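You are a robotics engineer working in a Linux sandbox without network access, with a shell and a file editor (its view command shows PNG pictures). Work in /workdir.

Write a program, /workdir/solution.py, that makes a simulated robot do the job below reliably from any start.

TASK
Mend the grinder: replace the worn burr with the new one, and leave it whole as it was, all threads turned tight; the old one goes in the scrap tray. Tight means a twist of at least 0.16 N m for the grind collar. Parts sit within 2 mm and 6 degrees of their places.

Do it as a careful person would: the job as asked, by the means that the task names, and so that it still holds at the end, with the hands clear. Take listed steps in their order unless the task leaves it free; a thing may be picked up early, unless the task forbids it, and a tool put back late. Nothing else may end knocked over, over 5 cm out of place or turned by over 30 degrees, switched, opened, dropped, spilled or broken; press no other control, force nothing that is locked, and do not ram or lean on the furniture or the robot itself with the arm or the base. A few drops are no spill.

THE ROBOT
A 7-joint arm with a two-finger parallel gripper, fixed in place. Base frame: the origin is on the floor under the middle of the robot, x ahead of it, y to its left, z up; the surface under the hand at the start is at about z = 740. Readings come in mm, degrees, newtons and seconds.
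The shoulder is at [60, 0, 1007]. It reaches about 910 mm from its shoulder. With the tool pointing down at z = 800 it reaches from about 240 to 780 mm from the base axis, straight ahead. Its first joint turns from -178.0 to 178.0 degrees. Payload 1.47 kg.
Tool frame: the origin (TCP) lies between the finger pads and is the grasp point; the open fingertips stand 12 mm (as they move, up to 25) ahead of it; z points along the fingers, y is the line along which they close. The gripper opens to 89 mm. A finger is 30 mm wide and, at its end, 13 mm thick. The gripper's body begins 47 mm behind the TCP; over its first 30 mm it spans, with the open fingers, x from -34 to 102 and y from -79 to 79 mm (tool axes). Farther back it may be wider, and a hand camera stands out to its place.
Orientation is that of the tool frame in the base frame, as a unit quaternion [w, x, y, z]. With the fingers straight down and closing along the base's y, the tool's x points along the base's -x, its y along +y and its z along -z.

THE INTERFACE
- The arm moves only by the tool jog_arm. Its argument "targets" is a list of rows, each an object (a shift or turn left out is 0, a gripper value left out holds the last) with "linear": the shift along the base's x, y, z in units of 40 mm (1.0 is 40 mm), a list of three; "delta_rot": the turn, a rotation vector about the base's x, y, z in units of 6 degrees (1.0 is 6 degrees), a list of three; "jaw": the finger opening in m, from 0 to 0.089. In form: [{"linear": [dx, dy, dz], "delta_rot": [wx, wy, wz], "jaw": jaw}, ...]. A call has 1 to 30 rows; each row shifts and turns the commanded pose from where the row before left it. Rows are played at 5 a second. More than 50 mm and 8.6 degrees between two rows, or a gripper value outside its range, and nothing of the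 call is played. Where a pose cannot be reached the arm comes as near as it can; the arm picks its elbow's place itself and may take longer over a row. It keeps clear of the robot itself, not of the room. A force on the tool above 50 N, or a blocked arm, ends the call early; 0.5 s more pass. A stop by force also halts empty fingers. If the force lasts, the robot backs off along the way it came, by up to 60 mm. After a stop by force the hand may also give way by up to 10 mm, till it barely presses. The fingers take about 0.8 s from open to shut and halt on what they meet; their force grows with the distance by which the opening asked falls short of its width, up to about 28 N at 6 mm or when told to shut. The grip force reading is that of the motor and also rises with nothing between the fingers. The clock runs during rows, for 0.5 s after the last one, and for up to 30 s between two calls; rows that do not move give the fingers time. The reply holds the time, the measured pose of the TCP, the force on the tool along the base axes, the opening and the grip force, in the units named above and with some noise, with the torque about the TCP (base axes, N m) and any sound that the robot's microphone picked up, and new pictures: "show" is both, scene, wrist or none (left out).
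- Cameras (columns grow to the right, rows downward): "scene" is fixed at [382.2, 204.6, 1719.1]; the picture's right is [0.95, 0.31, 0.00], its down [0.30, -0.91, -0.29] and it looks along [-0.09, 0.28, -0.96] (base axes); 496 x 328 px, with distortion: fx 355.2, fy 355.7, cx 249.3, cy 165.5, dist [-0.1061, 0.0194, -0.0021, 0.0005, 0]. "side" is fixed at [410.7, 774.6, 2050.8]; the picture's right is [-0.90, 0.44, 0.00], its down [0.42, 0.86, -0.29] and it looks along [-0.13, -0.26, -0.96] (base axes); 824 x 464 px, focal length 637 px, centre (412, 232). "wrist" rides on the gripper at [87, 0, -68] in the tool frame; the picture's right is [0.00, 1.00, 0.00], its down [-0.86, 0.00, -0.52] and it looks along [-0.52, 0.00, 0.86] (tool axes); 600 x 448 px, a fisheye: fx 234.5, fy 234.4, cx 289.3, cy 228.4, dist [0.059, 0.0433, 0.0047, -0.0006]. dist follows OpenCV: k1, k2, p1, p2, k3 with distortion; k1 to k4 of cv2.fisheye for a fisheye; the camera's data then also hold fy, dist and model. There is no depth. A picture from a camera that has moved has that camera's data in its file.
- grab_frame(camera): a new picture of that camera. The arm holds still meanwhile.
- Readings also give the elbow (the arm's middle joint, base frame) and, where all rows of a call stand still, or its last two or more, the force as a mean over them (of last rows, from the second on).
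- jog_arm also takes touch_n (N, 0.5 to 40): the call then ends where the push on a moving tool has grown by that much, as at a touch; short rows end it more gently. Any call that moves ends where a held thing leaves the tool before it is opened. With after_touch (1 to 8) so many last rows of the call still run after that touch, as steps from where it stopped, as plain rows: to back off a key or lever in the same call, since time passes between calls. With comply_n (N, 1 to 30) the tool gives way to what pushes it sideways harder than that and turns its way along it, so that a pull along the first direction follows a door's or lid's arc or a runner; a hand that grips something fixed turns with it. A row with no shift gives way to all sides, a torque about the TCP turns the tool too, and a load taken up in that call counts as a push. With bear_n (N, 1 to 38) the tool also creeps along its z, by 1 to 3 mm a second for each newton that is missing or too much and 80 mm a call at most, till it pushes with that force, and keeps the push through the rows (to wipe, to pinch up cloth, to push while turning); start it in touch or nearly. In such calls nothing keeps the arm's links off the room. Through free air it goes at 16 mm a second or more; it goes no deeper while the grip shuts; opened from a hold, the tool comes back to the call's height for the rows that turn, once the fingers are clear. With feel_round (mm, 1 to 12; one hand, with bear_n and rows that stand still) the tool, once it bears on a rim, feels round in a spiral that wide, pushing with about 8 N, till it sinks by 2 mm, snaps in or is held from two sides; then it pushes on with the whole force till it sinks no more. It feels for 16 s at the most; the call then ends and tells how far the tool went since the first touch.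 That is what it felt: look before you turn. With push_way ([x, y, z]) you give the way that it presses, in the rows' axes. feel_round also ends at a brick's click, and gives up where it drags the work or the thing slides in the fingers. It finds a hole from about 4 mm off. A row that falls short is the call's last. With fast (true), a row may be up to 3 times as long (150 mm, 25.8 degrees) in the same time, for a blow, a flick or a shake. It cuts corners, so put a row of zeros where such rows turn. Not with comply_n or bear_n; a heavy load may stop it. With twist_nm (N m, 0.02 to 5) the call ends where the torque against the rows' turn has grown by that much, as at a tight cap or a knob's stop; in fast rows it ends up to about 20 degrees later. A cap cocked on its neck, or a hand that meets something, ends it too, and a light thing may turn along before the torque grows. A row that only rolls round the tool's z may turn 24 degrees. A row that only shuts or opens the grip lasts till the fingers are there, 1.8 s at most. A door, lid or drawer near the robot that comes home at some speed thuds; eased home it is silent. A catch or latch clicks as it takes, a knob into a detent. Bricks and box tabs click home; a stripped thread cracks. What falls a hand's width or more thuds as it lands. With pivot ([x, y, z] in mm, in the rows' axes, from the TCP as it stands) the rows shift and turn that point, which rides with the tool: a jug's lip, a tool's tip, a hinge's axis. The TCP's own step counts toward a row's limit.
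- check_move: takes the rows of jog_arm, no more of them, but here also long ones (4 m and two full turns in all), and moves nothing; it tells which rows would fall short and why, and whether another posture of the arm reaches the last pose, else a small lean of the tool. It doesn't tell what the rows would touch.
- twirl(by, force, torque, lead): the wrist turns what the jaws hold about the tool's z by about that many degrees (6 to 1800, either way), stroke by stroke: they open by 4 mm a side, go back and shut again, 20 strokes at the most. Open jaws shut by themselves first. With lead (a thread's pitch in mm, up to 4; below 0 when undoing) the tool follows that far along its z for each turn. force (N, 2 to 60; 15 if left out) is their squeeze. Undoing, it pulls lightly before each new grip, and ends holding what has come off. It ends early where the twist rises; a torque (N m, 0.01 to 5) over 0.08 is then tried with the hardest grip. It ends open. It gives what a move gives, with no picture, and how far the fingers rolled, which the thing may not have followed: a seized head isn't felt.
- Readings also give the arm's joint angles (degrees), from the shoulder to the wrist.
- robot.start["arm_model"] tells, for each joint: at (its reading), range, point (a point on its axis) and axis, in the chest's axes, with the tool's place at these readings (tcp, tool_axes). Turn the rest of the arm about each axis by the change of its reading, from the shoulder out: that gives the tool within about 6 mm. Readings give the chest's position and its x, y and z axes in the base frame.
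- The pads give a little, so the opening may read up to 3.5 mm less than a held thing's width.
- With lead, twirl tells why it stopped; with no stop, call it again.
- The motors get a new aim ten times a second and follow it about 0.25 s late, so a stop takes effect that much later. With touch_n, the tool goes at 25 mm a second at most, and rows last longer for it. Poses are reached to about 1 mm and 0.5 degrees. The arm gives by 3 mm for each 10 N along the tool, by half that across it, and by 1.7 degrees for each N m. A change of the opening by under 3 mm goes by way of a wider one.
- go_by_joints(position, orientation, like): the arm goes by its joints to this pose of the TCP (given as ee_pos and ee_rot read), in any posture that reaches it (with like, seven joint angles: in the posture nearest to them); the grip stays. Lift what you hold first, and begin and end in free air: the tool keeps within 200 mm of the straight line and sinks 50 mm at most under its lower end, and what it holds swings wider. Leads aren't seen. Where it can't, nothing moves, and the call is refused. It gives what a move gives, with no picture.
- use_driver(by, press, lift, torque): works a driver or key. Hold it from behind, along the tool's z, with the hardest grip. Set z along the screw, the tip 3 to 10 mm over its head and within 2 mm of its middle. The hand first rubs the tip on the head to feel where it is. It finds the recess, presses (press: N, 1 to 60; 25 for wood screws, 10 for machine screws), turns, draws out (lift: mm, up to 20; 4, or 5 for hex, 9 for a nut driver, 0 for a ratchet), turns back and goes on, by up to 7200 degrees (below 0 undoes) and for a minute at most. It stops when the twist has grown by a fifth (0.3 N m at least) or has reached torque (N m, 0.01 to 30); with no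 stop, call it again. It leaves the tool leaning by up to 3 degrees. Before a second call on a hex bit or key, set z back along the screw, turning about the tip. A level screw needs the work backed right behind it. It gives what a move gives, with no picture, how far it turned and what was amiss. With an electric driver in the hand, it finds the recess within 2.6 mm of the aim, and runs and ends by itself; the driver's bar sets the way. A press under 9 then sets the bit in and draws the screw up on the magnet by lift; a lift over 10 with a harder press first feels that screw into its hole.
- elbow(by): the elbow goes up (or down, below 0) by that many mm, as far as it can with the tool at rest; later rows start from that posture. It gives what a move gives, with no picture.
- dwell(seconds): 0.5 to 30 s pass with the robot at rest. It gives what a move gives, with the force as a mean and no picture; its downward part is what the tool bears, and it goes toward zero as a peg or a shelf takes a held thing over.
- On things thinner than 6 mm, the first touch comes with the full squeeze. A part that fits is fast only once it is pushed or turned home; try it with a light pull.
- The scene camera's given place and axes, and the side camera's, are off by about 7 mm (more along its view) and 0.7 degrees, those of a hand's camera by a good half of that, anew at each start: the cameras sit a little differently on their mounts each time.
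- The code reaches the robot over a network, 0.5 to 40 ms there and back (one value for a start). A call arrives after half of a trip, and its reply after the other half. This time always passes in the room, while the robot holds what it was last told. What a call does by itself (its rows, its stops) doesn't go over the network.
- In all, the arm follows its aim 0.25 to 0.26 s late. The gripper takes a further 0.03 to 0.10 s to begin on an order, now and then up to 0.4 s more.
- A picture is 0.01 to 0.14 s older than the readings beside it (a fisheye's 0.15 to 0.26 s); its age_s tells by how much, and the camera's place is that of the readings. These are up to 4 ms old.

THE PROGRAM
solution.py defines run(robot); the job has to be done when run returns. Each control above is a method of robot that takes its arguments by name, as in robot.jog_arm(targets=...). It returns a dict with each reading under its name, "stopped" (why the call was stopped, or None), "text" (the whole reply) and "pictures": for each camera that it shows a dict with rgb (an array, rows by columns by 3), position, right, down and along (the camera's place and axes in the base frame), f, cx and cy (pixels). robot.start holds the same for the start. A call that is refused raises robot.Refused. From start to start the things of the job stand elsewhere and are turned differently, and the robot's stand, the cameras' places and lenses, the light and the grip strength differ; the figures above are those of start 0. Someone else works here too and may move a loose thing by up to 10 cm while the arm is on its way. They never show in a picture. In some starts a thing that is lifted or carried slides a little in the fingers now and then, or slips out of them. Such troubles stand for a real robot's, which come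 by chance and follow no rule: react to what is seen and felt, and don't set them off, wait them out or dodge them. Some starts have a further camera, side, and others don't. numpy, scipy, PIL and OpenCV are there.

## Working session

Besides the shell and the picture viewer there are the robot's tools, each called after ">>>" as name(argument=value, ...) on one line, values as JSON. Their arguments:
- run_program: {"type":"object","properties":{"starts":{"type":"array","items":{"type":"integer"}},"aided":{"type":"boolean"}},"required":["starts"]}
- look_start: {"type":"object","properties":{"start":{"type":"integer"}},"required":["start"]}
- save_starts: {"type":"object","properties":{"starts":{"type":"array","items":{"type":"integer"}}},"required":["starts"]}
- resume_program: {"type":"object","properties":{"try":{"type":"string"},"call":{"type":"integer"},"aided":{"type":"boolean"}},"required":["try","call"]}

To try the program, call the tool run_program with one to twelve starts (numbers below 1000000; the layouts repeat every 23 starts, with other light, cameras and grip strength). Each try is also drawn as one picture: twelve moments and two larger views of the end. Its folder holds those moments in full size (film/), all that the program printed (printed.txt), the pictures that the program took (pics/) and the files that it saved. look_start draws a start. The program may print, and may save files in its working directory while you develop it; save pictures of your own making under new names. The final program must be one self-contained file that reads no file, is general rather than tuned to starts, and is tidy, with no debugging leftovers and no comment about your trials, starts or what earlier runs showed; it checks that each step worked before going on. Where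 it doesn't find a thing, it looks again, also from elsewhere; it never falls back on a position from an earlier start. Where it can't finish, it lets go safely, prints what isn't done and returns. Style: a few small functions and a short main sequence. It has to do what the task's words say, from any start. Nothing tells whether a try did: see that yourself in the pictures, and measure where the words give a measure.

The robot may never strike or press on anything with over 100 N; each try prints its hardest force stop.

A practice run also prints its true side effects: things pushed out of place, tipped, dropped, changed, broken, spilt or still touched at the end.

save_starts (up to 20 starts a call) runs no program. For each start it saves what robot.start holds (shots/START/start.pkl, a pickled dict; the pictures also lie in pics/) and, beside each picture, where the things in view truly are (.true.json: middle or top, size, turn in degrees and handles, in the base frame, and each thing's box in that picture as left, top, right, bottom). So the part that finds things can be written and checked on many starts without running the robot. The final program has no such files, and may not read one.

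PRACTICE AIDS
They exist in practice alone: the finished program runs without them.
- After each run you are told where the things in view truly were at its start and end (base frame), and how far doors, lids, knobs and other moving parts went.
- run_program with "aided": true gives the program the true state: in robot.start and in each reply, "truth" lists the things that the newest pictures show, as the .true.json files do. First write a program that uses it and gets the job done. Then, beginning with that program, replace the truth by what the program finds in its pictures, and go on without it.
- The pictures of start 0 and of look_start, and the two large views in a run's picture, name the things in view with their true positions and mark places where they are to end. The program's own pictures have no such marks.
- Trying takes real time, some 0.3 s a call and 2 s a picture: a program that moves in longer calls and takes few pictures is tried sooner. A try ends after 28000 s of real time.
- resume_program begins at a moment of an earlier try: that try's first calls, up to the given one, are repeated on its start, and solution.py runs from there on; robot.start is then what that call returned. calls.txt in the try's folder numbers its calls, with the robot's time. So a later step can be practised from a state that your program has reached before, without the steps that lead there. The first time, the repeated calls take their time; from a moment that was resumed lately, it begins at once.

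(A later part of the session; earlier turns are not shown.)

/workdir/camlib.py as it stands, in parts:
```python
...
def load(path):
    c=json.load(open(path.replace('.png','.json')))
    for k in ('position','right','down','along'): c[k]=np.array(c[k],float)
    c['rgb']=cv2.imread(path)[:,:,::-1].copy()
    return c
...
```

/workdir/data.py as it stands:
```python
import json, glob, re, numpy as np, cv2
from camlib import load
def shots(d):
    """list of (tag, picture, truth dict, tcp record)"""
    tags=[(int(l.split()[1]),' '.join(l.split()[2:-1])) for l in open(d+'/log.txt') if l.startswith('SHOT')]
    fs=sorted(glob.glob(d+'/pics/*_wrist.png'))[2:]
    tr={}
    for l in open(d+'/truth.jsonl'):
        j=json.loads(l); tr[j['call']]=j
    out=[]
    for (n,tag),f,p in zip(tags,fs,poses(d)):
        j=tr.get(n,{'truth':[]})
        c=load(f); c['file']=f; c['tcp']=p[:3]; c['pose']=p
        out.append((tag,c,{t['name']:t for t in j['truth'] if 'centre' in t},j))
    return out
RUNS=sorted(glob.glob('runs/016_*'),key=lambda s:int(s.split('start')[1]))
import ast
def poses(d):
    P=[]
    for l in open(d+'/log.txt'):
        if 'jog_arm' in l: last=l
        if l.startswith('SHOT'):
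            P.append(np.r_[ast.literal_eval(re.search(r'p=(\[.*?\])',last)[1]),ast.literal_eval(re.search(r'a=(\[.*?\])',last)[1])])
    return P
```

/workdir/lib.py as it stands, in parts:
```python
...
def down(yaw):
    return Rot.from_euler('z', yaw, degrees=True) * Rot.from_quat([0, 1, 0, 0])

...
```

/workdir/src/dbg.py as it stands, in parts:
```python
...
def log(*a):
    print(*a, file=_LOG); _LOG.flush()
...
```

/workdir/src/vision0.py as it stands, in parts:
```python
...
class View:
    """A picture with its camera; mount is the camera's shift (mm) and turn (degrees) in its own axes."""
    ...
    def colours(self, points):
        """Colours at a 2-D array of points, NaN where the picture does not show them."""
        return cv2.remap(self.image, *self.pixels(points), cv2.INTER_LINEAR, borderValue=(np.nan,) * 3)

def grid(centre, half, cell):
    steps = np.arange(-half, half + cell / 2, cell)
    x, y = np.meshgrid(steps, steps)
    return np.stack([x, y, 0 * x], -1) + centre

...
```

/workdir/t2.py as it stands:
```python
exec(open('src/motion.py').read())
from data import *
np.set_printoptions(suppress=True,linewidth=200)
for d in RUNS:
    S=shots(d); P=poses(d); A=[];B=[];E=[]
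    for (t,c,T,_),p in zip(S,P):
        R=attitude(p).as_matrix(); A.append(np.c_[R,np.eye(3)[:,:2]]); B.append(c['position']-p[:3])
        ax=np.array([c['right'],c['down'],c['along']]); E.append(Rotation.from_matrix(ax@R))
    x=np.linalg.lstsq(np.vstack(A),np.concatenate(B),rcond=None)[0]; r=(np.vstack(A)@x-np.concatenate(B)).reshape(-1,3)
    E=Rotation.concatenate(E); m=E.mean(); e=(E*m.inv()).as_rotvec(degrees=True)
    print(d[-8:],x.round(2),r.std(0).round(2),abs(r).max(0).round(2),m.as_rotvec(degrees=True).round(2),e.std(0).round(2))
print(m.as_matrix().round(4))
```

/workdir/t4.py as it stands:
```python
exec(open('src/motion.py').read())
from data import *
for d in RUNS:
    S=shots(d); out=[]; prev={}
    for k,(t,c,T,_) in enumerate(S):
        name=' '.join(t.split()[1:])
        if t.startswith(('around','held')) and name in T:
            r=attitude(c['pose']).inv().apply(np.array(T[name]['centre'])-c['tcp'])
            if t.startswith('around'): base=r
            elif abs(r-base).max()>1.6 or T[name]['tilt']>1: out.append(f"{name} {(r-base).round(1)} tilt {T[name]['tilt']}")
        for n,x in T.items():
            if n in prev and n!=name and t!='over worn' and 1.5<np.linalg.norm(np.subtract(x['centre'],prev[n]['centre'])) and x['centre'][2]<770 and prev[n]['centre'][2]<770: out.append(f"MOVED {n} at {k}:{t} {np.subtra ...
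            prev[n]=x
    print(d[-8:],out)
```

```bash
cd /workdir && awk '/held bean funnel/{f=1} f{print} /over bean funnel/{exit}' runs/016_start15/log.txt | cut -c1-190; python3 - <<'EOF'
import json,glob
import numpy as np
for l in open('runs/016_start15/truth.jsonl'):
    j=json.loads(l)
    for t in j['truth']:
        if t['name']=='bean funnel' and j['call']>40 and j['call']<70: print(j['call'],t['centre'],t['yaw'])
EOF
for d in runs/015_*; do echo $d $(grep -h "REL gripped new burr" $d/printed.txt | sed 's/.* at //') $(python3 -c "
import json,sys
n=int('$d'.split('start')[1]); print([t['centre'] for t in json.load(open(f'shots/{n}/pics/000_scene.true.json'))['things'] if t['name']=='new burr'])"); done
```

```text
44 [71.0, 530.0, 891.0] 0.0
51 [-80.0, 529.0, 766.0] 13.0
54 [-80.0, 529.0, 766.0] 13.0
58 [-80.0, 529.0, 766.0] 13.0
runs/015_start1 [[303.0, 312.0, 752.0]]
runs/015_start11 [[225.0, 383.0, 752.0]]
runs/015_start12 [[303.0, 376.0, 752.0]]
runs/015_start16 [250. 311. 752.] [[250.0, 311.0, 752.0]]
runs/015_start17 [[83.0, 282.0, 752.0]]
runs/015_start2 [183. 313. 752.] [[183.0, 313.0, 752.0]]
runs/015_start20 [209. 422. 752.] [[209.0, 421.0, 752.0]]
runs/015_start22 [[427.0, 416.0, 752.0]]
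runs/015_start3 [[263.0, 431.0, 752.0]]
runs/015_start5 [383. 282. 752.] [[383.0, 282.0, 752.0]]
runs/015_start7 [553. 450. 752.] [[553.0, 450.0, 752.0]]
runs/015_start8 [371. 289. 752.] [[371.0, 290.0, 752.0]]
```

```bash
cd /workdir && for s in 15 6; do grep -A9 "held bean funnel" runs/016_start$s/log.txt | cut -c1-200; done
```

```text
SHOT 44 held bean funnel True
#45 jog_arm n=4  t=44.2 p=[-70.4, 530.6, 904.7] a=[-76.4, -0.2, -0.1] j7=1.2 F=[-0.7, -0.5, -1.0] T=[-0.03, -0.04, 0.0] w=54.9 
#46 jog_arm n=3  t=45.5 p=[-70.2, 529.9, 790.1] a=[-76.4, -0.2, -0.0] j7=2.6 F=[-0.2, 0.7, -0.9] T=[-0.03, 0.0, -0.02] w=54.9 
#47 jog_arm n=6 {'touch_n': 3} t=47.1 p=[-69.9, 531.3, 781.9] a=[-76.4, -0.2, -0.0] j7=2.7 F=[0.2, -0.5, 1.7] T=[-0.01, -0.03, -0.01] w=54.9 stopped in row 6: the force on the tool changed by as much 
#48 jog_arm n=3  t=48.6 p=[-70.4, 530.3, 782.0] a=[-76.4, -0.2, -0.0] j7=2.8 F=[0.0, -0.21, -0.11] T=[-0.03, 0.0, -0.01] w=76.5 
#49 jog_arm n=3  t=49.8 p=[-69.9, 529.3, 900.7] a=[-76.5, -0.1, -0.1] j7=2.1 F=[-1.1, 0.2, -0.8] T=[0.04, -0.01, 0.03] w=76.5 
#50 jog_arm n=5  t=51.3 p=[-49.4, 444.6, 900.1] a=[-76.0, -0.2, -0.0] j7=0.2 F=[0.39, -0.14, -0.11] T=[0.02, 0.01, 0.03] w=76.5 
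#51 grab_frame n=0 {'camera': 'wrist'}
      | taken
SHOT 51 over bean funnel True
SHOT 43 held bean funnel True
#44 jog_arm n=4  t=44.4 p=[130.9, 479.3, 906.6] a=[-98.5, -0.2, 0.0] j7=-0.5 F=[0.2, -0.1, -0.2] T=[0.0, 0.03, -0.02] w=55.0 
#45 jog_arm n=3  t=45.6 p=[131.1, 478.5, 792.9] a=[-98.5, -0.1, -0.1] j7=-2.9 F=[-0.3, 0.3, -0.9] T=[0.01, 0.0, 0.0] w=55.0 
#46 jog_arm n=6 {'touch_n': 3} t=47.3 p=[130.8, 480.3, 782.0] a=[-98.4, -0.0, -0.2] j7=-3.3 F=[-0.6, -0.5, 0.7] T=[0.0, 0.03, -0.02] w=55.0 stopped in row 6: the force on the tool changed by as much a
#47 jog_arm n=3  t=48.6 p=[130.8, 480.3, 782.0] a=[-98.4, -0.0, -0.2] j7=-3.3 F=[-0.11, 0.06, -0.02] T=[0.01, -0.01, -0.03] w=76.2 
#48 jog_arm n=3  t=49.8 p=[129.6, 478.5, 898.6] a=[-98.4, -0.0, -0.2] j7=-0.8 F=[-0.5, -1.2, -0.7] T=[-0.02, -0.02, 0.02] w=76.2 
#49 jog_arm n=5  t=51.3 p=[116.3, 393.4, 900.4] a=[-98.4, 0.1, 0.2] j7=1.4 F=[0.05, -0.33, -0.02] T=[0.0, 0.0, -0.01] w=76.2 
#50 grab_frame n=0 {'camera': 'wrist'}
      | taken
SHOT 50 over bean funnel True
```

```bash
cd /workdir && cat > t8.py <<'EOF'
exec(open('src/vision0.py').read())
import pickle, json
np.set_printoptions(suppress=True,linewidth=200,precision=2)
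def tones(c):
    l=np.log(c+5); return l[...,0]-l[...,1], l[...,1]-l[...,2], l.mean(-1)
def wb(v):
    px=v.image[::3,::3].reshape(-1,3); r,y,l=tones(px)
    g=np.median(px[(abs(r)<.2)&(abs(y)<.2)&(l>4)&(l<5.4)],0); v.image*=120/g; return v
for n in range(40):
    st=pickle.load(open(f'shots/{n}/start.pkl','rb'))
    G=None
    for cam in st['pictures']:
        for t in json.load(open(f'shots/{n}/pics/000_{cam}.true.json'))['things']:
            if t['name']=='bean funnel': G=np.array(t['centre'][:2])
    g=grid(np.array([60,0,899.]),760,4); out=[]; tot=0
    for cam,p in st['pictures'].items():
        r,y,l=tones(wb(View(p)).colours(g))
        brown=np.nan_to_num((r>0.12)&(y>0.05)&(l<3.9)).astype(np.float32)
        s=np.maximum(0,ndimage.gaussian_filter(brown,3)-ndimage.gaussian_filter(brown,9)*1.3); tot=tot+s
        k=np.unravel_index(s.argmax(),s.shape); near=np.linalg.norm(g[...,:2]-G,axis=-1)<30
        out.append(f"{cam[:2]} {s[near].max():.2f}/{s[~near].max():.2f}")
    k=np.unravel_index(tot.argmax(),tot.shape)
    print(n,out,f"{tot[near].max():.2f}/{tot[~near].max():.2f}",g[k][:2]-G)
EOF
python3 t8.py
```

```text
0 ['sc 0.57/0.30', 'wr 0.50/0.32', 'si 0.57/0.22'] 1.58/0.54 [0. 6.]
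1 ['sc 0.58/0.15', 'wr 0.55/0.15', 'si 0.57/0.18'] 1.62/0.35 [-4.  0.]
2 ['sc 0.57/0.57', 'wr 0.52/0.37', 'si 0.46/0.43'] 0.98/0.75 [-4.  6.]
3 ['sc 0.55/0.32', 'wr 0.49/0.12', 'si 0.41/0.47'] 1.43/0.50 [4. 8.]
4 ['sc 0.57/0.45', 'wr 0.00/0.00', 'si 0.53/0.16'] 0.99/0.56 [  2. -14.]
5 ['sc 0.57/0.17', 'wr 0.54/0.33', 'si 0.54/0.12'] 1.59/0.39 [-4.  2.]
6 ['sc 0.54/0.33', 'wr 0.55/0.23', 'si 0.53/0.36'] 1.57/0.37 [-2.  0.]
7 ['sc 0.56/0.45', 'wr 0.60/0.18', 'si 0.56/0.20'] 1.47/0.58 [2. 2.]
8 ['sc 0.52/0.14', 'wr 0.60/0.09', 'si 0.44/0.44'] 1.41/0.44 [0. 2.]
9 ['sc 0.53/0.22', 'wr 0.48/0.36', 'si 0.56/0.10'] 1.54/0.58 [-6.  2.]
10 ['sc 0.58/0.29', 'wr 0.48/0.40', 'si 0.55/0.21'] 1.54/0.50 [-2. -2.]
11 ['sc 0.53/0.23', 'wr 0.49/0.49', 'si 0.38/0.43'] 1.23/0.58 [0. 4.]
12 ['sc 0.55/0.36', 'wr 0.47/0.43', 'si 0.51/0.19'] 1.46/0.58 [ 6. -8.]
13 ['sc 0.59/0.16', 'wr 0.49/0.44', 'si 0.54/0.27'] 1.49/0.44 [-4. -2.]
14 ['sc 0.58/0.51', 'wr 0.45/0.38', 'si 0.54/0.13'] 1.25/0.75 [-4. 10.]
15 ['sc 0.51/0.42', 'wr 0.49/0.14', 'si 0.53/0.16'] 1.48/0.65 [6. 2.]
16 ['sc 0.58/0.46', 'wr 0.43/0.44', 'si 0.53/0.06'] 1.31/0.52 [ 2. -2.]
17 ['sc 0.56/0.34', 'wr 0.48/0.08', 'si 0.47/0.44'] 1.37/0.44 [-4. -2.]
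18 ['sc 0.59/0.17', 'wr 0.00/0.23', 'si 0.55/0.23'] 1.07/0.29 [-8.  0.]
19 ['sc 0.57/0.45', 'wr 0.52/0.28', 'si 0.57/0.19'] 1.53/0.61 [8. 8.]
20 ['sc 0.56/0.16', 'wr 0.57/0.24', 'si 0.57/0.14'] 1.64/0.40 [-2. -2.]
21 ['sc 0.55/0.16', 'wr 0.45/0.48', 'si 0.55/0.20'] 1.47/0.48 [2. 2.]
22 ['sc 0.55/0.34', 'wr 0.46/0.41', 'si 0.59/0.20'] 1.47/0.42 [4. 2.]
23 ['sc 0.56/0.26', 'wr 0.48/0.43', 'si 0.56/0.12'] 1.53/0.43 [-4.  2.]
24 ['sc 0.54/0.31', 'wr 0.00/0.06', 'si 0.56/0.29'] 1.06/0.38 [-4.  8.]
25 ['sc 0.48/0.37', 'wr 0.57/0.23', 'si 0.48/0.15'] 1.47/0.51 [8. 2.]
26 ['sc 0.55/0.40', 'wr 0.00/0.00', 'si 0.46/0.39'] 0.83/0.67 [-12.   0.]
27 ['sc 0.58/0.28', 'wr 0.51/0.40', 'si 0.54/0.10'] 1.48/0.47 [-6.  2.]
28 ['sc 0.58/0.52', 'wr 0.45/0.45', 'si 0.50/0.28'] 1.26/0.55 [-8. -6.]
29 ['sc 0.58/0.33', 'wr 0.51/0.41', 'si 0.54/0.19'] 1.53/0.48 [2. 4.]
30 ['sc 0.51/0.43', 'wr 0.52/0.15', 'si 0.48/0.25'] 1.17/0.57 [6. 6.]
31 ['sc 0.55/0.16', 'wr 0.57/0.09', 'si 0.48/0.43'] 1.50/0.46 [-4. -2.]
32 ['sc 0.58/0.13', 'wr 0.47/0.47', 'si 0.57/0.21'] 1.52/0.47 [-6.  2.]
33 ['sc 0.56/0.33', 'wr 0.58/0.11', 'si 0.55/0.13'] 1.56/0.37 [2. 2.]
34 ['sc 0.47/0.42', 'wr 0.49/0.44', 'si 0.43/0.12'] 1.26/0.47 [-4. -4.]
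35 ['sc 0.57/0.23', 'wr 0.48/0.43', 'si 0.55/0.21'] 1.39/0.46 [-2.  0.]
36 ['sc 0.57/0.24', 'wr 0.49/0.17', 'si 0.55/0.09'] 1.59/0.42 [-4.  6.]
37 ['sc 0.56/0.41', 'wr 0.51/0.38', 'si 0.56/0.23'] 1.58/0.70 [ 0. 10.]
38 ['sc 0.51/0.14', 'wr 0.48/0.25', 'si 0.59/0.18'] 1.53/0.37 [2. 2.]
39 ['sc 0.56/0.32', 'wr 0.59/0.14', 'si 0.59/0.13'] 1.66/0.50 [ 2. -6.]
```

```bash
cd /workdir && cp src/motion.py src/motion0.py && sed -i 's#src/motion.py#src/motion0.py#' t2.py t4.py && cat > src/head.py <<'EOF'
"""Mends the grinder: takes it apart, scraps the worn burr, fits the new one and puts it together again.

Lengths are in mm and angles in degrees, in the base frame. A hand pose is (x, y, z, yaw, pitch, roll),
with the fingers down at zero angles. The place of a part is the middle of its top face.
"""
from collections import namedtuple

import cv2
import numpy as np
from scipy import ndimage, optimize
from scipy.spatial.transform import Rotation

TABLE = 740.0
HOLDER_TOP = TABLE + 88
TRAY_FLOOR, TRAY_RIM, TRAY_SIZE = TABLE + 4, TABLE + 28, (100, 120)
THREAD_PITCH, THREAD_LENGTH = 1.5, 4.5
TIGHT = 0.26  # N m, with a margin over the 0.16 asked for

# seat: its place's height in the grinder; entry: depth of its close fit; grip: the TCP's height over its place;
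# redness: the range of log(red / green) seen from above.
Part = namedtuple("Part", "name height bore radius seat entry grip redness")
FUNNEL = Part("bean funnel", 52, 25.1, 27.5, TABLE + 159, 10, -10, (0.15, 0.7))
COLLAR = Part("grind collar", 39, 18.6, 28.3, TABLE + 117, 6, -9, (-0.1, 0.6))
RETAINER = Part("burr retainer", 11, 14.1, 22.5, TABLE + 104, 7, 14, (0.25, 1.2))
WORN_BURR = Part("worn burr", 24, 15.15, 18.5, TABLE + 100, 12, 15, (0.2, 0.8))
NEW_BURR = Part("new burr", 24, 15.15, 18.5, TABLE + 100, 12, 15, (-0.2, 0.15))

UP = np.array([0, 0, 1.0])
SHOULDER = np.array([60.0, 0])
CAMERA_REACH = 87  # the hand camera stands this far out along the tool's x
CAMERA_SEAT = np.array([0, -39.3, -102.2])  # the same camera from the TCP, in its own axes
POINTING_DOWN = Rotation.from_quat([0, 1, 0, 0])
STILL = {"linear": [0, 0, 0]}
BEARINGS = np.arange(0, 360, 2)
SPOKES = np.c_[np.cos(np.radians(BEARINGS)), np.sin(np.radians(BEARINGS)), 0 * BEARINGS]


class Trouble(Exception):
    """A step did not work out."""


def require(condition, trouble):
    if not condition:
        raise Trouble(trouble)


def apart(a, b):
    """Level distance between points."""
    return np.linalg.norm(a[..., :2] - b[..., :2], axis=-1)


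EOF
cat > src/vision.py <<'EOF'
# ---------------------------------------------------------------- seeing

def tones(colours):
    """Redness, yellowness and lightness, as logarithms."""
    red, green, blue = np.moveaxis(np.log(colours + 5), -1, 0)
    return np.array([red - green, green - blue, (red + green + blue) / 3])


def is_yellow(colours):
    red, yellow, light = tones(colours)
    return (yellow - red > 0.3) & (yellow > 0.35) & (light > 4.1)


def is_brown(colours):
    red, yellow, light = tones(colours)
    return (red > 0.14) & (yellow > 0.05) & (light < 4.1)


class View:
    """A white-balanced picture and its camera. mount corrects the hand camera: a shift and a turn in its axes."""

    def __init__(self, picture, mount=np.zeros(6)):
        self.picture = picture
        image = picture["rgb"].astype(np.float32)
        red, yellow, light = tones(image)
        grey = (abs(red) < 0.2) & (abs(yellow) < 0.2) & (light > 3.8) & (light < 5.4)
        self.image = image * (120 / np.median(image[grey], axis=0) if grey.any() else 1)
        self.origin, self.axes = camera_of(picture, mount)

    def colours(self, points):
        """The colours at a 2-D array of points, NaN where the picture does not show them."""
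        lens, k = self.picture, self.picture.get("dist", [0] * 5)
        x, y, z = np.moveaxis((points - self.origin) @ self.axes.T, -1, 0)
        across = np.hypot(x, y) + 1e-9
        angle = np.arctan2(across, z)
        if lens.get("model") == "fisheye":
            scale, shown = angle * np.polyval([*k[3::-1], 1], angle ** 2) / across, angle < 1.1
        else:
            z = np.maximum(z, 1)
            scale, shown = np.polyval([k[4], k[1], k[0], 1], (across / z) ** 2) / z, angle < 0.9
        columns = np.where(shown, lens["cx"] + lens["f"] * scale * x, -9)
        rows = np.where(shown, lens["cy"] + lens.get("fy", lens["f"]) * scale * y, -9)
        return cv2.remap(self.image, np.float32(columns), np.float32(rows), cv2.INTER_LINEAR, borderValue=(np.nan,) * 3)


def camera_of(picture, mount):
    axes = np.array([picture[name] for name in ("right", "down", "along")])
    origin = picture["tcp"] + (CAMERA_SEAT + mount[:3]) @ axes if "tcp" in picture else np.array(picture["position"])
    return origin, Rotation.from_rotvec(mount[3:], degrees=True).as_matrix() @ axes


def at_height(origin, points, z):
    """Where the sight lines through the points pass the height z."""
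    return origin + (points - origin) * (z - origin[2]) / (points[..., 2:] - origin[2])


def grid(xy, z, half, cell):
    x, y = np.meshgrid(*[np.arange(-half, half + cell / 2, cell)] * 2)
    return np.stack([x + xy[0], y + xy[1], np.full(x.shape, z)], -1)


def peaks(score, points, floor, spacing=9):
    """The points at which the score peaks above the floor, best first."""
    chosen = (score == ndimage.maximum_filter(score, spacing)) & (score > floor)
    return points[chosen][np.argsort(-score[chosen])]


def face_level(view, part, points):
    """A level that is higher on the part's top face than in its bore."""
    roots = np.sqrt(view.colours(points))
    return roots[..., 0] - (0.7 * roots[..., 1] if part is RETAINER else 0)


def bore_guesses(view, part, near, reach):
    """Places at the height of near, and within reach of it, that are ringed like the part's bore."""
    points = grid(near, near[2], round(reach) + 32, 1.0)
    slope = np.nan_to_num(np.gradient(cv2.GaussianBlur(face_level(view, part, points), (5, 5), 1)))
    slope /= np.hypot(*slope) + 0.08
    outward = np.mgrid[-30:31, -30:31]
    distance = np.hypot(*outward) + 1e-9
    band = np.exp(-0.5 * (distance - part.bore) ** 2)
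    score = sum(cv2.filter2D(s, -1, band * o / distance / band.sum()) for s, o in zip(slope, outward))
    return peaks(score * (apart(points, near) <= reach), points, 0.12)[:4]


def bore_edge(view, part, place, reach):
    """Points of the bore's edge, looked for within reach of where it would be."""
    points = place + SPOKES[:, None] * (part.bore + np.arange(-reach - 1, reach + 1.05, 0.1))[:, None]
    slope = np.nan_to_num(ndimage.gaussian_filter1d(face_level(view, part, points), 4, order=1))[:, 10:-10]
    steepest = slope.argmax(1)
    clear = (steepest > 0) & (steepest < slope.shape[1] - 1) & (slope.max(1) > 0.012)
    return points[np.arange(len(points)), steepest + 10][clear]


def fit_bore(view, part, place):
    """The place that fits the bore's edge best, height included, and the share of the edge that agrees."""
    for reach in (2.5, 1.8, 1.2):
        edge = bore_edge(view, part, place, reach)
        if len(edge) < 40:
            return place, 0
        fit = optimize.least_squares(lambda p: apart(at_height(view.origin, edge, p[2]), p) - part.bore,
                                     place, loss="cauchy", f_scale=0.3)
        place = fit.x
    return place, np.sum(abs(fit.fun) < 0.6) / len(SPOKES)


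def find_bore(view, part, near, reach):
    """The part's place as one slanting view shows it, or None."""
    fits = [fit_bore(view, part, guess) for guess in bore_guesses(view, part, near, reach)]
    return next((place for place, share in fits if share > 0.45 and abs(place[2] - near[2]) < 12), None)


def find_face(view, part, near, reach):
    """The place of a top face with the part's bore, outline and colour, seen from above, or None."""
    for guess in bore_guesses(view, part, near, reach):
        place, share = fit_bore(view, part, guess)
        if share < 0.6 or abs(place[2] - near[2]) > 14:
            continue
        radii = np.arange(0.6 * part.bore, part.radius + 1.8, 0.2)
        colours = view.colours(place + SPOKES[:, None] * radii[:, None])
        step = np.linalg.norm(ndimage.gaussian_filter1d(np.sqrt(colours), 2, axis=1, order=1), axis=-1)
        outlined = np.mean(step[:, radii > part.radius - 1.3].max(1) > 0.08)
        redness = np.median(tones(colours[:, radii < part.radius])[0])
        if outlined > 0.5 and part.redness[0] < redness < part.redness[1]:
            return place
    return None


def bright_pair(view, centre, radii):
    """The bearing of two opposite bright patches (lugs or slots) on a circle, and how clearly they show."""
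    ring = np.nan_to_num(view.colours(centre + SPOKES[:, None] * radii[:, None])).mean((1, 2))
    folded = ndimage.gaussian_filter1d(ring.reshape(2, -1).mean(0), 1.5, mode="wrap")
    rise = folded.max() - np.median(folded)
    weight = np.maximum(0, folded - folded.max() + rise / 2)
    return np.angle(weight @ np.exp(2j * np.radians(BEARINGS[:len(folded)])), deg=True) / 2, rise


def calibrate(pictures, place):
    """The hand camera's mount and the funnel's place that agree with its rim in all of these pictures."""
    mount, sights = np.zeros(6), []
    for picture in pictures:
        view = View(picture)
        seen = find_bore(view, FUNNEL, place, 22)
        if seen is not None:
            sights.append((picture, (bore_edge(view, FUNNEL, seen, 1.2) - view.origin) @ view.axes.T))
    require(len(sights) >= len(pictures) - 2, "the funnel's rim does not show")

    def misfit(guess):
        errors = [guess[:3] / 4, guess[3:6] / 0.4]
        for picture, rays in sights:
            origin, axes = camera_of(picture, guess[:6])
            errors.append(apart(at_height(origin, origin + rays @ axes, FUNNEL.seat), guess[6:8]) - guess[8])
        return np.concatenate(errors)

    fit = optimize.least_squares(misfit, np.r_[mount, place[:2], FUNNEL.bore], loss="soft_l1", f_scale=0.2)
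    require(np.median(abs(fit.fun)) < 0.5 and abs(fit.x[8] - FUNNEL.bore) < 1, "the views of the funnel disagree")
    return fit.x[:6], np.r_[fit.x[6:8], FUNNEL.seat]


def funnel_guesses(views):
    """Places within the arm's reach where the views show a dark brown disc at the funnel's height."""
    points, score = grid(SHOULDER, FUNNEL.seat, 760, 4), 0
    for view in views:
        brown = np.float32(is_brown(view.colours(points)))
        score += np.maximum(0, ndimage.gaussian_filter(brown, 3) - 1.3 * ndimage.gaussian_filter(brown, 9))
    distance = apart(points, SHOULDER)
    return peaks(score * (distance > 300) * (distance < 720), points, 0.3, 25)[:4]


def find_tray(view, near, reach):
    """The middle of the largest yellow patch, whether it has the tray's size, and the brown area inside it."""
    points = grid(near, TRAY_RIM, reach, 2.0)
    colours = view.colours(points)
    outlines, _ = cv2.findContours(np.uint8(is_yellow(colours)), cv2.RETR_EXTERNAL, cv2.CHAIN_APPROX_NONE)
    outline = max(outlines, key=cv2.contourArea, default=None)
    if outline is None or cv2.contourArea(outline) < 800:
        return None, False, 0
    box = cv2.minAreaRect(outline)
    inside = cv2.fillConvexPoly(np.zeros(points.shape[:2], np.uint8), np.int32(cv2.boxPoints(box)), 1)
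    whole = np.allclose(2 * np.sort(box[1]), TRAY_SIZE, atol=9)
    rust = is_brown(colours) & (tones(colours)[0] > 0.3) & (inside > 0)
    return points[0, 0] + 2 * np.r_[box[0], 0], whole, 4 * rust.sum()


class TableMap:
    """What views from above show of the table round the grinder."""

    def __init__(self, views, axis):
        self.points = points = grid(axis, TABLE, 450, 3.0)
        around = (apart(points, axis) > 70) & (apart(points, axis) < 170)
        bare, pale = False, 0
        for view in views:
            colours = cv2.GaussianBlur(view.colours(points), (3, 3), 0)
            red, yellow, light = (tone - np.nanmedian(tone[around]) for tone in tones(colours))
            plain = (abs(red) < 0.07) & (abs(yellow) < 0.07) & (abs(light) < 0.45) & (np.hypot(*np.gradient(light)) < 0.05)
            patches, _ = ndimage.label(ndimage.binary_opening(plain, iterations=2))
            bare |= (patches > 0) & (np.bincount(patches[around], minlength=patches.size) > 400)[patches]
            pale |= (light > 0.25) & (yellow < 0.3)
        tall = ndimage.binary_opening(~bare & pale & (apart(points, axis) > 135), iterations=4)
        depth = 3 * ndimage.distance_transform_edt(~bare)
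        self.room = 3 * ndimage.distance_transform_edt(np.pad(bare, 1))[1:-1, 1:-1]
        self.things = peaks(depth * (ndimage.maximum_filter(depth, 15) < 70), points, 8)
        self.from_tall = 3 * (ndimage.distance_transform_edt(np.pad(~tall, 1)) - ndimage.distance_transform_edt(np.pad(tall, 1)))[1:-1, 1:-1]

    def tall_distance(self, points):
        """How far the points are from anything large and pale that stands on the table, like the leaflet."""
        cells = (points[:, 1::-1] - self.points[0, 0, 1::-1]) / 3
        return ndimage.map_coordinates(self.from_tall, cells.T, order=1, mode="nearest")


EOF
cat > src/motion.py <<'EOF'
# ---------------------------------------------------------------- moving

def attitude(pose):
    return Rotation.from_euler("ZYX", pose[3:], degrees=True) * POINTING_DOWN


def easy_yaw(place):
    """The yaw that leaves the last joint in the middle of its range here; the camera is then on the outer side."""
    x, y = place[:2] - SHOULDER
    return np.degrees(np.arctan2(y, x)) - 180


def pose_for(place, offset, yaw, pitch=0):
    """The hand pose that brings the point at this offset from the TCP, in tool axes, to the place."""
    pose = np.r_[place, yaw, pitch, 0]
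    pose[:3] -= attitude(pose).apply(offset)
    return pose


def rows_between(start, goal, step, turn):
    change = goal - start
    count = int(np.ceil(max(1, np.linalg.norm(change[:3]) / step, np.linalg.norm(change[3:]) / turn)))
    turns = [attitude(start + change * k / count) for k in range(count + 1)]
    return [{"linear": (change[:3] / count / 40).tolist(), "delta_rot": ((b * a.inv()).as_rotvec(degrees=True) / 6).tolist()}
            for a, b in zip(turns, turns[1:])]


def hand_outline(opening):
    """Points on the underside of the fingers, the gripper's body and the camera, in tool axes."""
    fingers = [(x, side * (opening / 2 + out), z) for x in (-15, 0, 15) for side in (-1, 1)
               for out, z in ((0, 22), (13, 22), (24, -10), (36, -35))]
    body = [(x, y, -47) for x in (-34, 0, 34) for y in (-79, -40, 0, 40, 79)]
    camera = [(x, y, -47) for x in (60, 85, 110) for y in (-28, 0, 28)]
    return np.array(fingers + body + camera)


class Hand:
    """Moves the tool to absolute poses by keeping track of the pose that the arm was last told."""

    def __init__(self, robot):
        self.robot, self.reply = robot, robot.start
        self.aim, self.doubt = self.pose, 1.0
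        self.held = None

    @property
    def pose(self):
        w, x, y, z = self.reply["ee_rot"]
        place = np.array(self.reply["ee_pos"])
        angles = (Rotation.from_quat([x, y, z, w]) * POINTING_DOWN.inv()).as_euler("ZYX", degrees=True)
        angles[0] += 360 * round((easy_yaw(place) - self.reply["joint angles"][6] - angles[0]) / 360)
        return np.r_[place, angles]

    def can_reach(self, *poses):
        rows = [row for a, b in zip((self.aim, *poses), poses) for row in rows_between(a, b, 400, 90)]
        return "would fall short" not in self.robot.check_move(targets=rows)

    def play(self, rows, **options):
        for first in range(0, len(rows), 30):
            self.reply = self.robot.jog_arm(targets=rows[first:first + 30], **options)
            if self.reply["stopped"] or "out of reach" in self.reply["text"]:
                return False
        return True

    def move(self, goal=None, z=None, yaw=None, step=40, turn=8, rest=0, loaded=False, **options):
        """Goes straight to the goal, or to that height or yaw. Tells whether it got there without a stop."""
        start, goal = self.aim, np.array(self.aim if goal is None else goal)
        goal[2:4] = goal[2] if z is None else z, goal[3] if yaw is None else yaw
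        arrived = self.play(rows_between(start, goal, step, turn) + [STILL] * rest, **options)
        if not arrived or "bear_n" in options:
            self.aim, self.doubt = self.pose, 0.5
        elif loaded:
            self.aim = goal
        else:
            scatter = (0.35 + min(np.linalg.norm(goal - start), 40) / 40) ** 2
            weight = self.doubt / (self.doubt + scatter)
            self.aim, self.doubt = goal + weight * (self.pose - goal), self.doubt * (1 - weight) + 0.01
        if self.held and self.reply["width"] < 2 * self.held.radius - 8:
            part, self.held = self.held, None
            raise Trouble(f"the {part.name} slipped out of the fingers")
        return arrived

    def centre_on(self, goal):
        for _ in range(6):
            self.move(goal)
            if apart(self.pose, goal) < 0.45:
                break

    def open(self, opening):
        self.held = None
        self.play([{"jaw": opening / 1000}, STILL])

    def close_on(self, part):
        self.play([{"jaw": 0}, STILL, STILL])
        require(abs(self.reply["width"] - 2 * part.radius) < 4, f"the fingers missed the {part.name}")
        self.held = part


EOF
cat > src/job.py <<'EOF'
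# ---------------------------------------------------------------- the job

class Bench:
    """Knows where things are, and looks for them."""

    def __init__(self, robot):
        self.robot, self.hand = robot, Hand(robot)
        self.mount = np.zeros(6)
        self.axis = self.map = self.tray = None
        self.places = {}
        self.facing = {}  # each part's turn from the way it sits in the grinder
        self.slots = 0.0

    def safe_height(self):
        """The TCP's height at which the fingers, and what they hold, pass over everything."""
        top = max([HOLDER_TOP] + [place[2] for place in self.places.values()])
        held = self.hand.held
        return top + max(40, held.height + held.grip + 16 if held else 0)

    def travel(self, pose):
        """Goes over the pose, or to it if it is high enough."""
        hand, height = self.hand, self.safe_height()
        if hand.aim[2] < height - 3:
            hand.move(z=height)
        if apart(hand.aim, pose) > 2 or abs(hand.aim[3:] - pose[3:]).max() > 1 or pose[2] > hand.aim[2]:
            require(hand.move(pose, z=max(height, pose[2]), step=30), "the hand's way is blocked or out of reach")

    def picture(self):
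        self.hand.play([STILL] * 2)
        return {**self.robot.grab_frame(camera="wrist")["pictures"]["wrist"], "tcp": self.hand.pose[:3]}

    def look(self, pose=None):
        if pose is not None:
            self.travel(pose)
        return View(self.picture(), self.mount)

    def look_down_on(self, place, turn=0):
        """A view with the camera straight over the place, or as near to it as the arm reaches."""
        over = np.r_[pulled_in(place, 760), self.safe_height()]
        poses = (pose_for(over, (CAMERA_REACH, 0, 0), easy_yaw(over) + turn + more) for more in (0, 45, -45, 90, -90))
        pose = next((pose for pose in poses if self.hand.can_reach(pose)), None)
        require(pose is not None, "a place to look at is out of reach")
        return self.look(pose)

    def pictures_round(self, place, height, turns, offset=0):
        pictures = []
        for turn in turns:
            pose = pose_for(np.r_[place[:2], height], (offset, 0, 0), easy_yaw(place) + turn)
            pose[:2] = pulled_in(pose, 620 if height > 1000 else 690)
            self.travel(pose)
            pictures.append(self.picture())
        return pictures

    def find_grinder(self):
        """Finds the funnel, and learns from its rim how the hand camera sits."""
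        home = self.hand.pose
        views = [View(picture) for picture in self.robot.start["pictures"].values()]
        for swing in (0, -30, 30, -60, 60):
            for guess in funnel_guesses(views):
                high = self.pictures_round(guess, TABLE + 310, (0,))
                seen = find_bore(View(high[0]), FUNNEL, guess, 45)
                if seen is not None and self.learn_grinder(seen, high):
                    return
            lookout = SHOULDER + Rotation.from_euler("z", swing, degrees=True).apply(np.r_[pulled_in(home, 500) - SHOULDER, 0])[:2]
            views = [View(picture) for picture in self.pictures_round(lookout, TABLE + 340, (-70, 70))]
            views.append(View(self.robot.grab_frame(camera="scene")["pictures"]["scene"]))
        raise Trouble("the grinder is not to be seen")

    def learn_grinder(self, seen, high):
        guess = at_height(View(high[0]).origin, seen, FUNNEL.seat)
        high = high + self.pictures_round(guess, TABLE + 310, (-110, 110))
        if any(find_bore(View(picture), FUNNEL, guess, 22) is None for picture in high):
            return False
        low = self.pictures_round(guess, FUNNEL.seat + 40, (110, 0, -110))
        over = self.pictures_round(guess, FUNNEL.seat + 50, (-60, 60), CAMERA_REACH)
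        self.mount, self.axis = calibrate(high + low + over, guess)
        for part in (FUNNEL, COLLAR, RETAINER, WORN_BURR):
            self.places[part], self.facing[part] = np.r_[self.axis[:2], part.seat], 0.0
        self.survey(high)
        return True

    def survey(self, pictures=None):
        pictures = pictures or self.pictures_round(self.axis, TABLE + 310, (-110, 0, 110))
        views = [View(picture, self.mount) for picture in pictures]
        self.map = TableMap(views, self.axis)
        trays = [find_tray(view, self.axis, 450)[0] for view in views]
        self.tray = next((tray for tray in trays if tray is not None), self.tray)

    def lookouts(self, part):
        """Where to look for a part: where it was, then at each thing on the table that is not accounted for."""
        near = self.places.get(part)
        if near is not None:
            yield near
            self.survey()
        for again in (False, True):
            if again:
                self.survey()
            known = [place for other, place in self.places.items() if other is not part] + [self.axis]
            things = [thing for thing in self.map.things if min(apart(thing, place) for place in known) > 35]
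            things.sort(key=lambda thing: apart(thing, self.axis if near is None else near))
            yield from things[:6]
            yield self.axis

    def spot(self, view, part, near, reach):
        """The part's place in a view from above, on the grinder or on the table, or None."""
        searches = [(np.r_[near[:2], TABLE + part.height], reach)]
        if apart(near, self.axis) < 70:
            searches[:0] = [(np.r_[self.axis[:2], part.seat + rise], 14) for rise in (0, 10, 20)]
        found = (find_face(view, part, *search) for search in searches)
        return next((place for place in found if place is not None), None)

    def find(self, part):
        for near in self.lookouts(part):
            view = self.look_down_on(near)
            place = self.spot(view, part, near, 130)
            if place is not None and apart(place, view.origin) > 5:
                view = self.look_down_on(place)
                place = self.spot(view, part, place, 12)
            if place is not None:
                self.places[part] = place
                if part is NEW_BURR:
                    lugs = bright_pair(view, np.r_[place[:2], place[2] - 14], np.linspace(21, 22.6, 5))[0]
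                    self.facing[part] = lugs - self.slots
                return place
        raise Trouble(f"the {part.name} is not to be found")

    def look_at_tray(self):
        """Finds the tray afresh; tells whether something rusty lies in it."""
        for attempt in range(5):
            if self.tray is None or attempt == 3:
                self.survey()
            if self.tray is not None:
                self.tray, whole, rust = find_tray(self.look_down_on(self.tray), self.tray, 200)
                if whole and apart(self.tray, self.hand.pose[:3] + attitude(self.hand.pose).apply([CAMERA_REACH, 0, 0])) < 30:
                    return rust > 250
        raise Trouble("the scrap tray is not to be found")

    def room(self, pose, opening, part):
        """The least distance between the hand at this pose and the things about it, other than the part."""
        points = pose[:3] + attitude(pose).apply(hand_outline(opening))
        posts = [(place, other.radius) for other, place in self.places.items() if other is not part]
        posts += [(np.r_[self.axis[:2], HOLDER_TOP], 32), (np.r_[self.axis[:2], HOLDER_TOP - 15], 48)]
        if self.tray is not None and apart(pose, self.tray) > 45:
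            posts.append((self.tray, 72))
        gaps = [np.maximum(apart(points, top) - radius, points[:, 2] - top[2]) for top, radius in posts]
        return np.min(gaps + [self.map.tall_distance(points) + 0.25 * (points[:, 2] - TABLE)])

    def roomiest(self, pose_at, opening, part, wanted_yaw, pitches):
        """Of the poses pose_at(yaw, pitch), a reachable one with room about it, near to the wanted yaw."""
        easy = easy_yaw(pose_at(wanted_yaw, 0))
        yaws = [yaw for yaw in wanted_yaw + np.arange(-300, 301, 15) if abs(yaw - easy) < 150]
        poses = [pose_at(yaw, pitch) for yaw in yaws for pitch in pitches]
        poses.sort(key=lambda pose: abs(pose[3] - wanted_yaw) / 40 + abs(pose[4]) / 2 - min(self.room(pose, opening, part), 22))
        for pose in poses:
            if self.hand.can_reach(np.r_[pose[:2], self.safe_height(), pose[3:]], pose):
                return pose
        raise Trouble(f"the place for the {part.name} is out of reach")

    def free_spots(self):
        """Bare places on the table, nearest to the grinder first."""
        points = self.map.points[::5, ::5]
        free = (self.map.room[::5, ::5] > 65) & (apart(points, self.axis) > 130) & (apart(points, SHOULDER) < 660)
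        for place, gap in [(place, 95) for place in self.places.values()] + [(self.tray, 135)]:
            free &= place is None or apart(points, place) > gap
        return sorted(points[free], key=lambda point: apart(point, self.axis))


def pulled_in(place, limit):
    """The level position of the place, brought within that distance of the shoulder."""
    return SHOULDER + (place[:2] - SHOULDER) * min(1, limit / apart(place, SHOULDER))


def opening_for(part):
    return 2 * part.radius + 20


def grip_pose(part, place, yaw, pitch):
    """The pose that has the pads on the part's axis, with the fingertips as low as when they point down."""
    pads = place + UP * (part.grip - 16 + 15 * abs(np.sin(np.radians(pitch))))
    return pose_for(pads, (0, 0, 16), yaw, pitch)


class Mender(Bench):
    """Handles the parts."""

    offset = None  # the held part's place, in tool axes

    def on_grinder(self, part):
        return self.places[part][2] > HOLDER_TOP - 8

    def approach(self, part, turn=0):
        """Hovers over the part, takes its exact place from a second view and gives the pose to grip it in."""
        place = self.find(part)
        if self.on_grinder(part):
            pose = grip_pose(part, place, easy_yaw(place) + turn, 0)
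        else:
            pose = self.roomiest(lambda yaw, pitch: grip_pose(part, np.r_[place[:2], max(place[2], TABLE + part.height)], yaw, pitch),
                                 opening_for(part), part, easy_yaw(place), (0, 8, -8, 16, -16))
        self.hand.open(opening_for(part))
        self.travel(pose)
        require(self.hand.move(pose, z=pose[2] + 45, touch_n=6), f"something is in the way of the {part.name}")
        view = self.look()
        seen = find_bore(view, part, place, 10)
        require(seen is not None, f"the {part.name} is no longer where it was")
        line = np.array([at_height(view.origin, seen, z) for z in
                         (TABLE + part.height, part.seat, *np.arange(place[2] - 12, place[2] + 12, 0.5))])
        misses = apart(line, place)
        require(misses.min() < 2, f"the {part.name} has moved")
        self.places[part] = line[misses[:2].argmin() if misses[:2].min() < 1.6 else misses.argmin()]
        return grip_pose(part, self.places[part], *pose[3:5])

    def grasp(self, part, pose):
        hand = self.hand
        require(hand.move(pose, z=pose[2] + 2, step=5, touch_n=6), f"something is in the way of the {part.name}")
        hand.centre_on(pose)
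        hand.close_on(part)
        self.offset = attitude(hand.pose).inv().apply(self.places[part] - hand.pose[:3]) * (1, 0, 1)

    def pick_up(self, part):
        hand = self.hand
        self.grasp(part, self.approach(part, -140 if part is COLLAR else 0))
        if part is COLLAR and self.on_grinder(part):
            self.unscrew()
        self.facing[part] -= hand.pose[3]
        del self.places[part]
        require(hand.move(z=hand.aim[2] + 26, step=5, loaded=True, touch_n=15), f"the {part.name} is stuck")

    def held_place(self):
        pose = self.hand.pose
        return pose[:3] + attitude(pose).apply(self.offset)

    def check_grip(self):
        """Looks at the held part and allows for its having slid in the fingers."""
        view, expected = self.look(), self.held_place()
        seen = find_bore(view, self.hand.held, expected, 14)
        require(seen is not None, f"the {self.hand.held.name} is askew in the fingers")
        line = np.array([at_height(view.origin, seen, z) for z in expected[2] + np.arange(-15, 3, 0.2)])
        sunk = line[apart(line, expected).argmin()]
        if np.linalg.norm(sunk - seen) < 3:
            seen = np.r_[expected[:2], sunk[2]]
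        if np.linalg.norm(seen - expected) > 1.5:
            self.offset = attitude(self.hand.pose).inv().apply(seen - self.hand.pose[:3]) * (1, 0, 1)

    def release(self, opening):
        part = self.hand.held
        self.places[part] = self.held_place()
        self.facing[part] += self.hand.pose[3]
        self.hand.open(opening)
        self.hand.move(z=self.hand.aim[2] + 30, step=8)

    def set_down(self, pose, opening):
        """Lowers the held part until it stands, and lets go."""
        hand, part = self.hand, self.hand.held
        self.travel(pose)
        hand.move(pose, z=pose[2] + 55)
        hand.move(pose, z=pose[2] + 12, step=5, touch_n=4) and hand.move(pose, z=pose[2] - 8, step=3, touch_n=3)
        require(hand.pose[2] < pose[2] + 14, f"something is under the {part.name}")
        self.release(opening)

    def park(self):
        hand, part = self.hand, self.hand.held
        for spot in self.free_spots()[:60:3]:
            easy = easy_yaw(spot)
            poses = [pose_for(spot + UP * part.height, self.offset, yaw, hand.aim[4]) for yaw in
                     (np.clip(hand.aim[3], easy - 140, easy + 140), easy, easy + 70, easy - 70)]
            for pose in poses:
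                if self.room(pose, opening_for(part), part) > 15 and hand.can_reach(np.r_[pose[:2], self.safe_height(), pose[3:]], pose):
                    return self.set_down(pose, opening_for(part))
        raise Trouble(f"there is no free place for the {part.name}")

    def insert(self):
        """Lowers the held part into the grinder the way round that it sat, and lets go."""
        hand, part = self.hand, self.hand.held
        period, easy = 180 if part is NEW_BURR else 360, easy_yaw(self.axis)
        yaw = easy + np.clip((-self.facing[part] - easy + period / 2) % period - period / 2, -150, 150)
        seat, pitch = np.r_[self.axis[:2], part.seat + THREAD_LENGTH * (part is COLLAR)], hand.aim[4]
        self.travel(pose_for(seat, self.offset, yaw, pitch))
        for attempt in range(4):
            self.check_grip()
            pose = pose_for(seat, self.offset, yaw, pitch)
            above = pose + np.r_[UP, 0, 0, 0] * (part.entry + 4)
            if hand.move(above, step=5, touch_n=4):
                hand.centre_on(above)
                hand.move(pose, z=pose[2] - 4, step=2.5, touch_n=4)
            if hand.pose[2] < pose[2] + 2.2:
                return self.release(opening_for(part))
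            hand.move(z=hand.aim[2] + 8, step=4)
        raise Trouble(f"the {part.name} does not go in")

    def regrip(self, yaw, z):
        """Takes a fresh hold of the collar at that yaw."""
        hand = self.hand
        if abs(hand.aim[3] - yaw) > 10:
            hand.open(2 * COLLAR.radius + 12)
            hand.move(yaw=yaw, turn=22)
            hand.centre_on(np.r_[self.axis[:2], z, yaw, 0, 0])
            hand.close_on(COLLAR)

    def turn_collar(self, by, turn, twist):
        """Turns the gripped collar, following its thread. Tells whether it went all the way."""
        hand, before = self.hand, self.hand.aim
        done = hand.move(z=before[2] + THREAD_PITCH * by / 360, yaw=before[3] + by, turn=turn, rest=2, loaded=True, twist_nm=twist)
        self.facing[COLLAR] += hand.aim[3] - before[3]
        return done

    def unscrew(self):
        hand, height = self.hand, self.hand.aim[2]
        for stroke in range(7):
            self.regrip(easy_yaw(self.axis) - 140, height)
            require(self.turn_collar(280, 12, 0.9), "the grind collar will not turn")
            height = hand.aim[2]
            hand.move(z=height + 3, step=1.5, rest=2, loaded=True)
            if hand.reply["mean force"][2] > -4:
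                return
            hand.move(z=height, loaded=True)
        raise Trouble("the grind collar does not come off")

    def tighten(self):
        hand, start = self.hand, easy_yaw(self.axis) + 140
        self.grasp(COLLAR, self.approach(COLLAR, 140))
        for half_stroke in range(16):
            if hand.aim[3] < start - 200:
                self.regrip(start, hand.aim[2])
            if not self.turn_collar(-135, 6, 0.15) or hand.reply["torque"][2] > 0.13:
                break
        for nudge in range(14):
            if hand.reply["torque"][2] > TIGHT:
                break
            self.turn_collar(-2.5, 6, 0.3)
        twist = hand.reply["torque"][2]
        hand.open(opening_for(COLLAR))
        require(twist > TIGHT, "the grind collar does not get tight")

    def let_go(self):
        """Frees the hand after a trouble, and raises it."""
        hand, part = self.hand, self.hand.held
        if part and part not in self.places:
            try:
                return self.park()
            except Trouble:
                pass
        for part in [part for part in self.facing if part not in self.places]:
            self.places[part] = self.held_place()
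        if hand.reply["width"] > 20:
            hand.open(min(89, hand.reply["width"] + 12))
        hand.move(z=max(hand.aim[2], self.safe_height()), step=10, touch_n=15)

    # The steps. Each one looks at how things stand, so it can be tried again after a trouble.

    def take_off(self, part):
        if self.on_grinder(part) and self.find(part)[2] > HOLDER_TOP - 8:
            self.pick_up(part)
            self.park()
            self.find(part)
        require(not self.on_grinder(part), f"the {part.name} is still on the grinder")

    def scrap_worn_burr(self):
        if not self.look_at_tray():
            self.pick_up(WORN_BURR)
            self.look_at_tray()
            place = np.r_[self.tray[:2], TRAY_FLOOR + WORN_BURR.height]
            pose = self.roomiest(lambda yaw, pitch: pose_for(place, self.offset, yaw, pitch), 46, WORN_BURR, self.hand.aim[3], (0, 8, -8))
            self.set_down(pose, 46)
            require(self.look_at_tray(), "the worn burr is not in the tray")
        self.places.pop(WORN_BURR, None), self.facing.pop(WORN_BURR, None)

    def find_slots(self):
        view = self.look_down_on(self.axis)
        self.slots, contrast = bright_pair(view, np.r_[self.axis[:2], HOLDER_TOP], np.linspace(19, 20.5, 5))
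        require(contrast > 15, "the burr holder's slots do not show")

    def sits(self, part, height):
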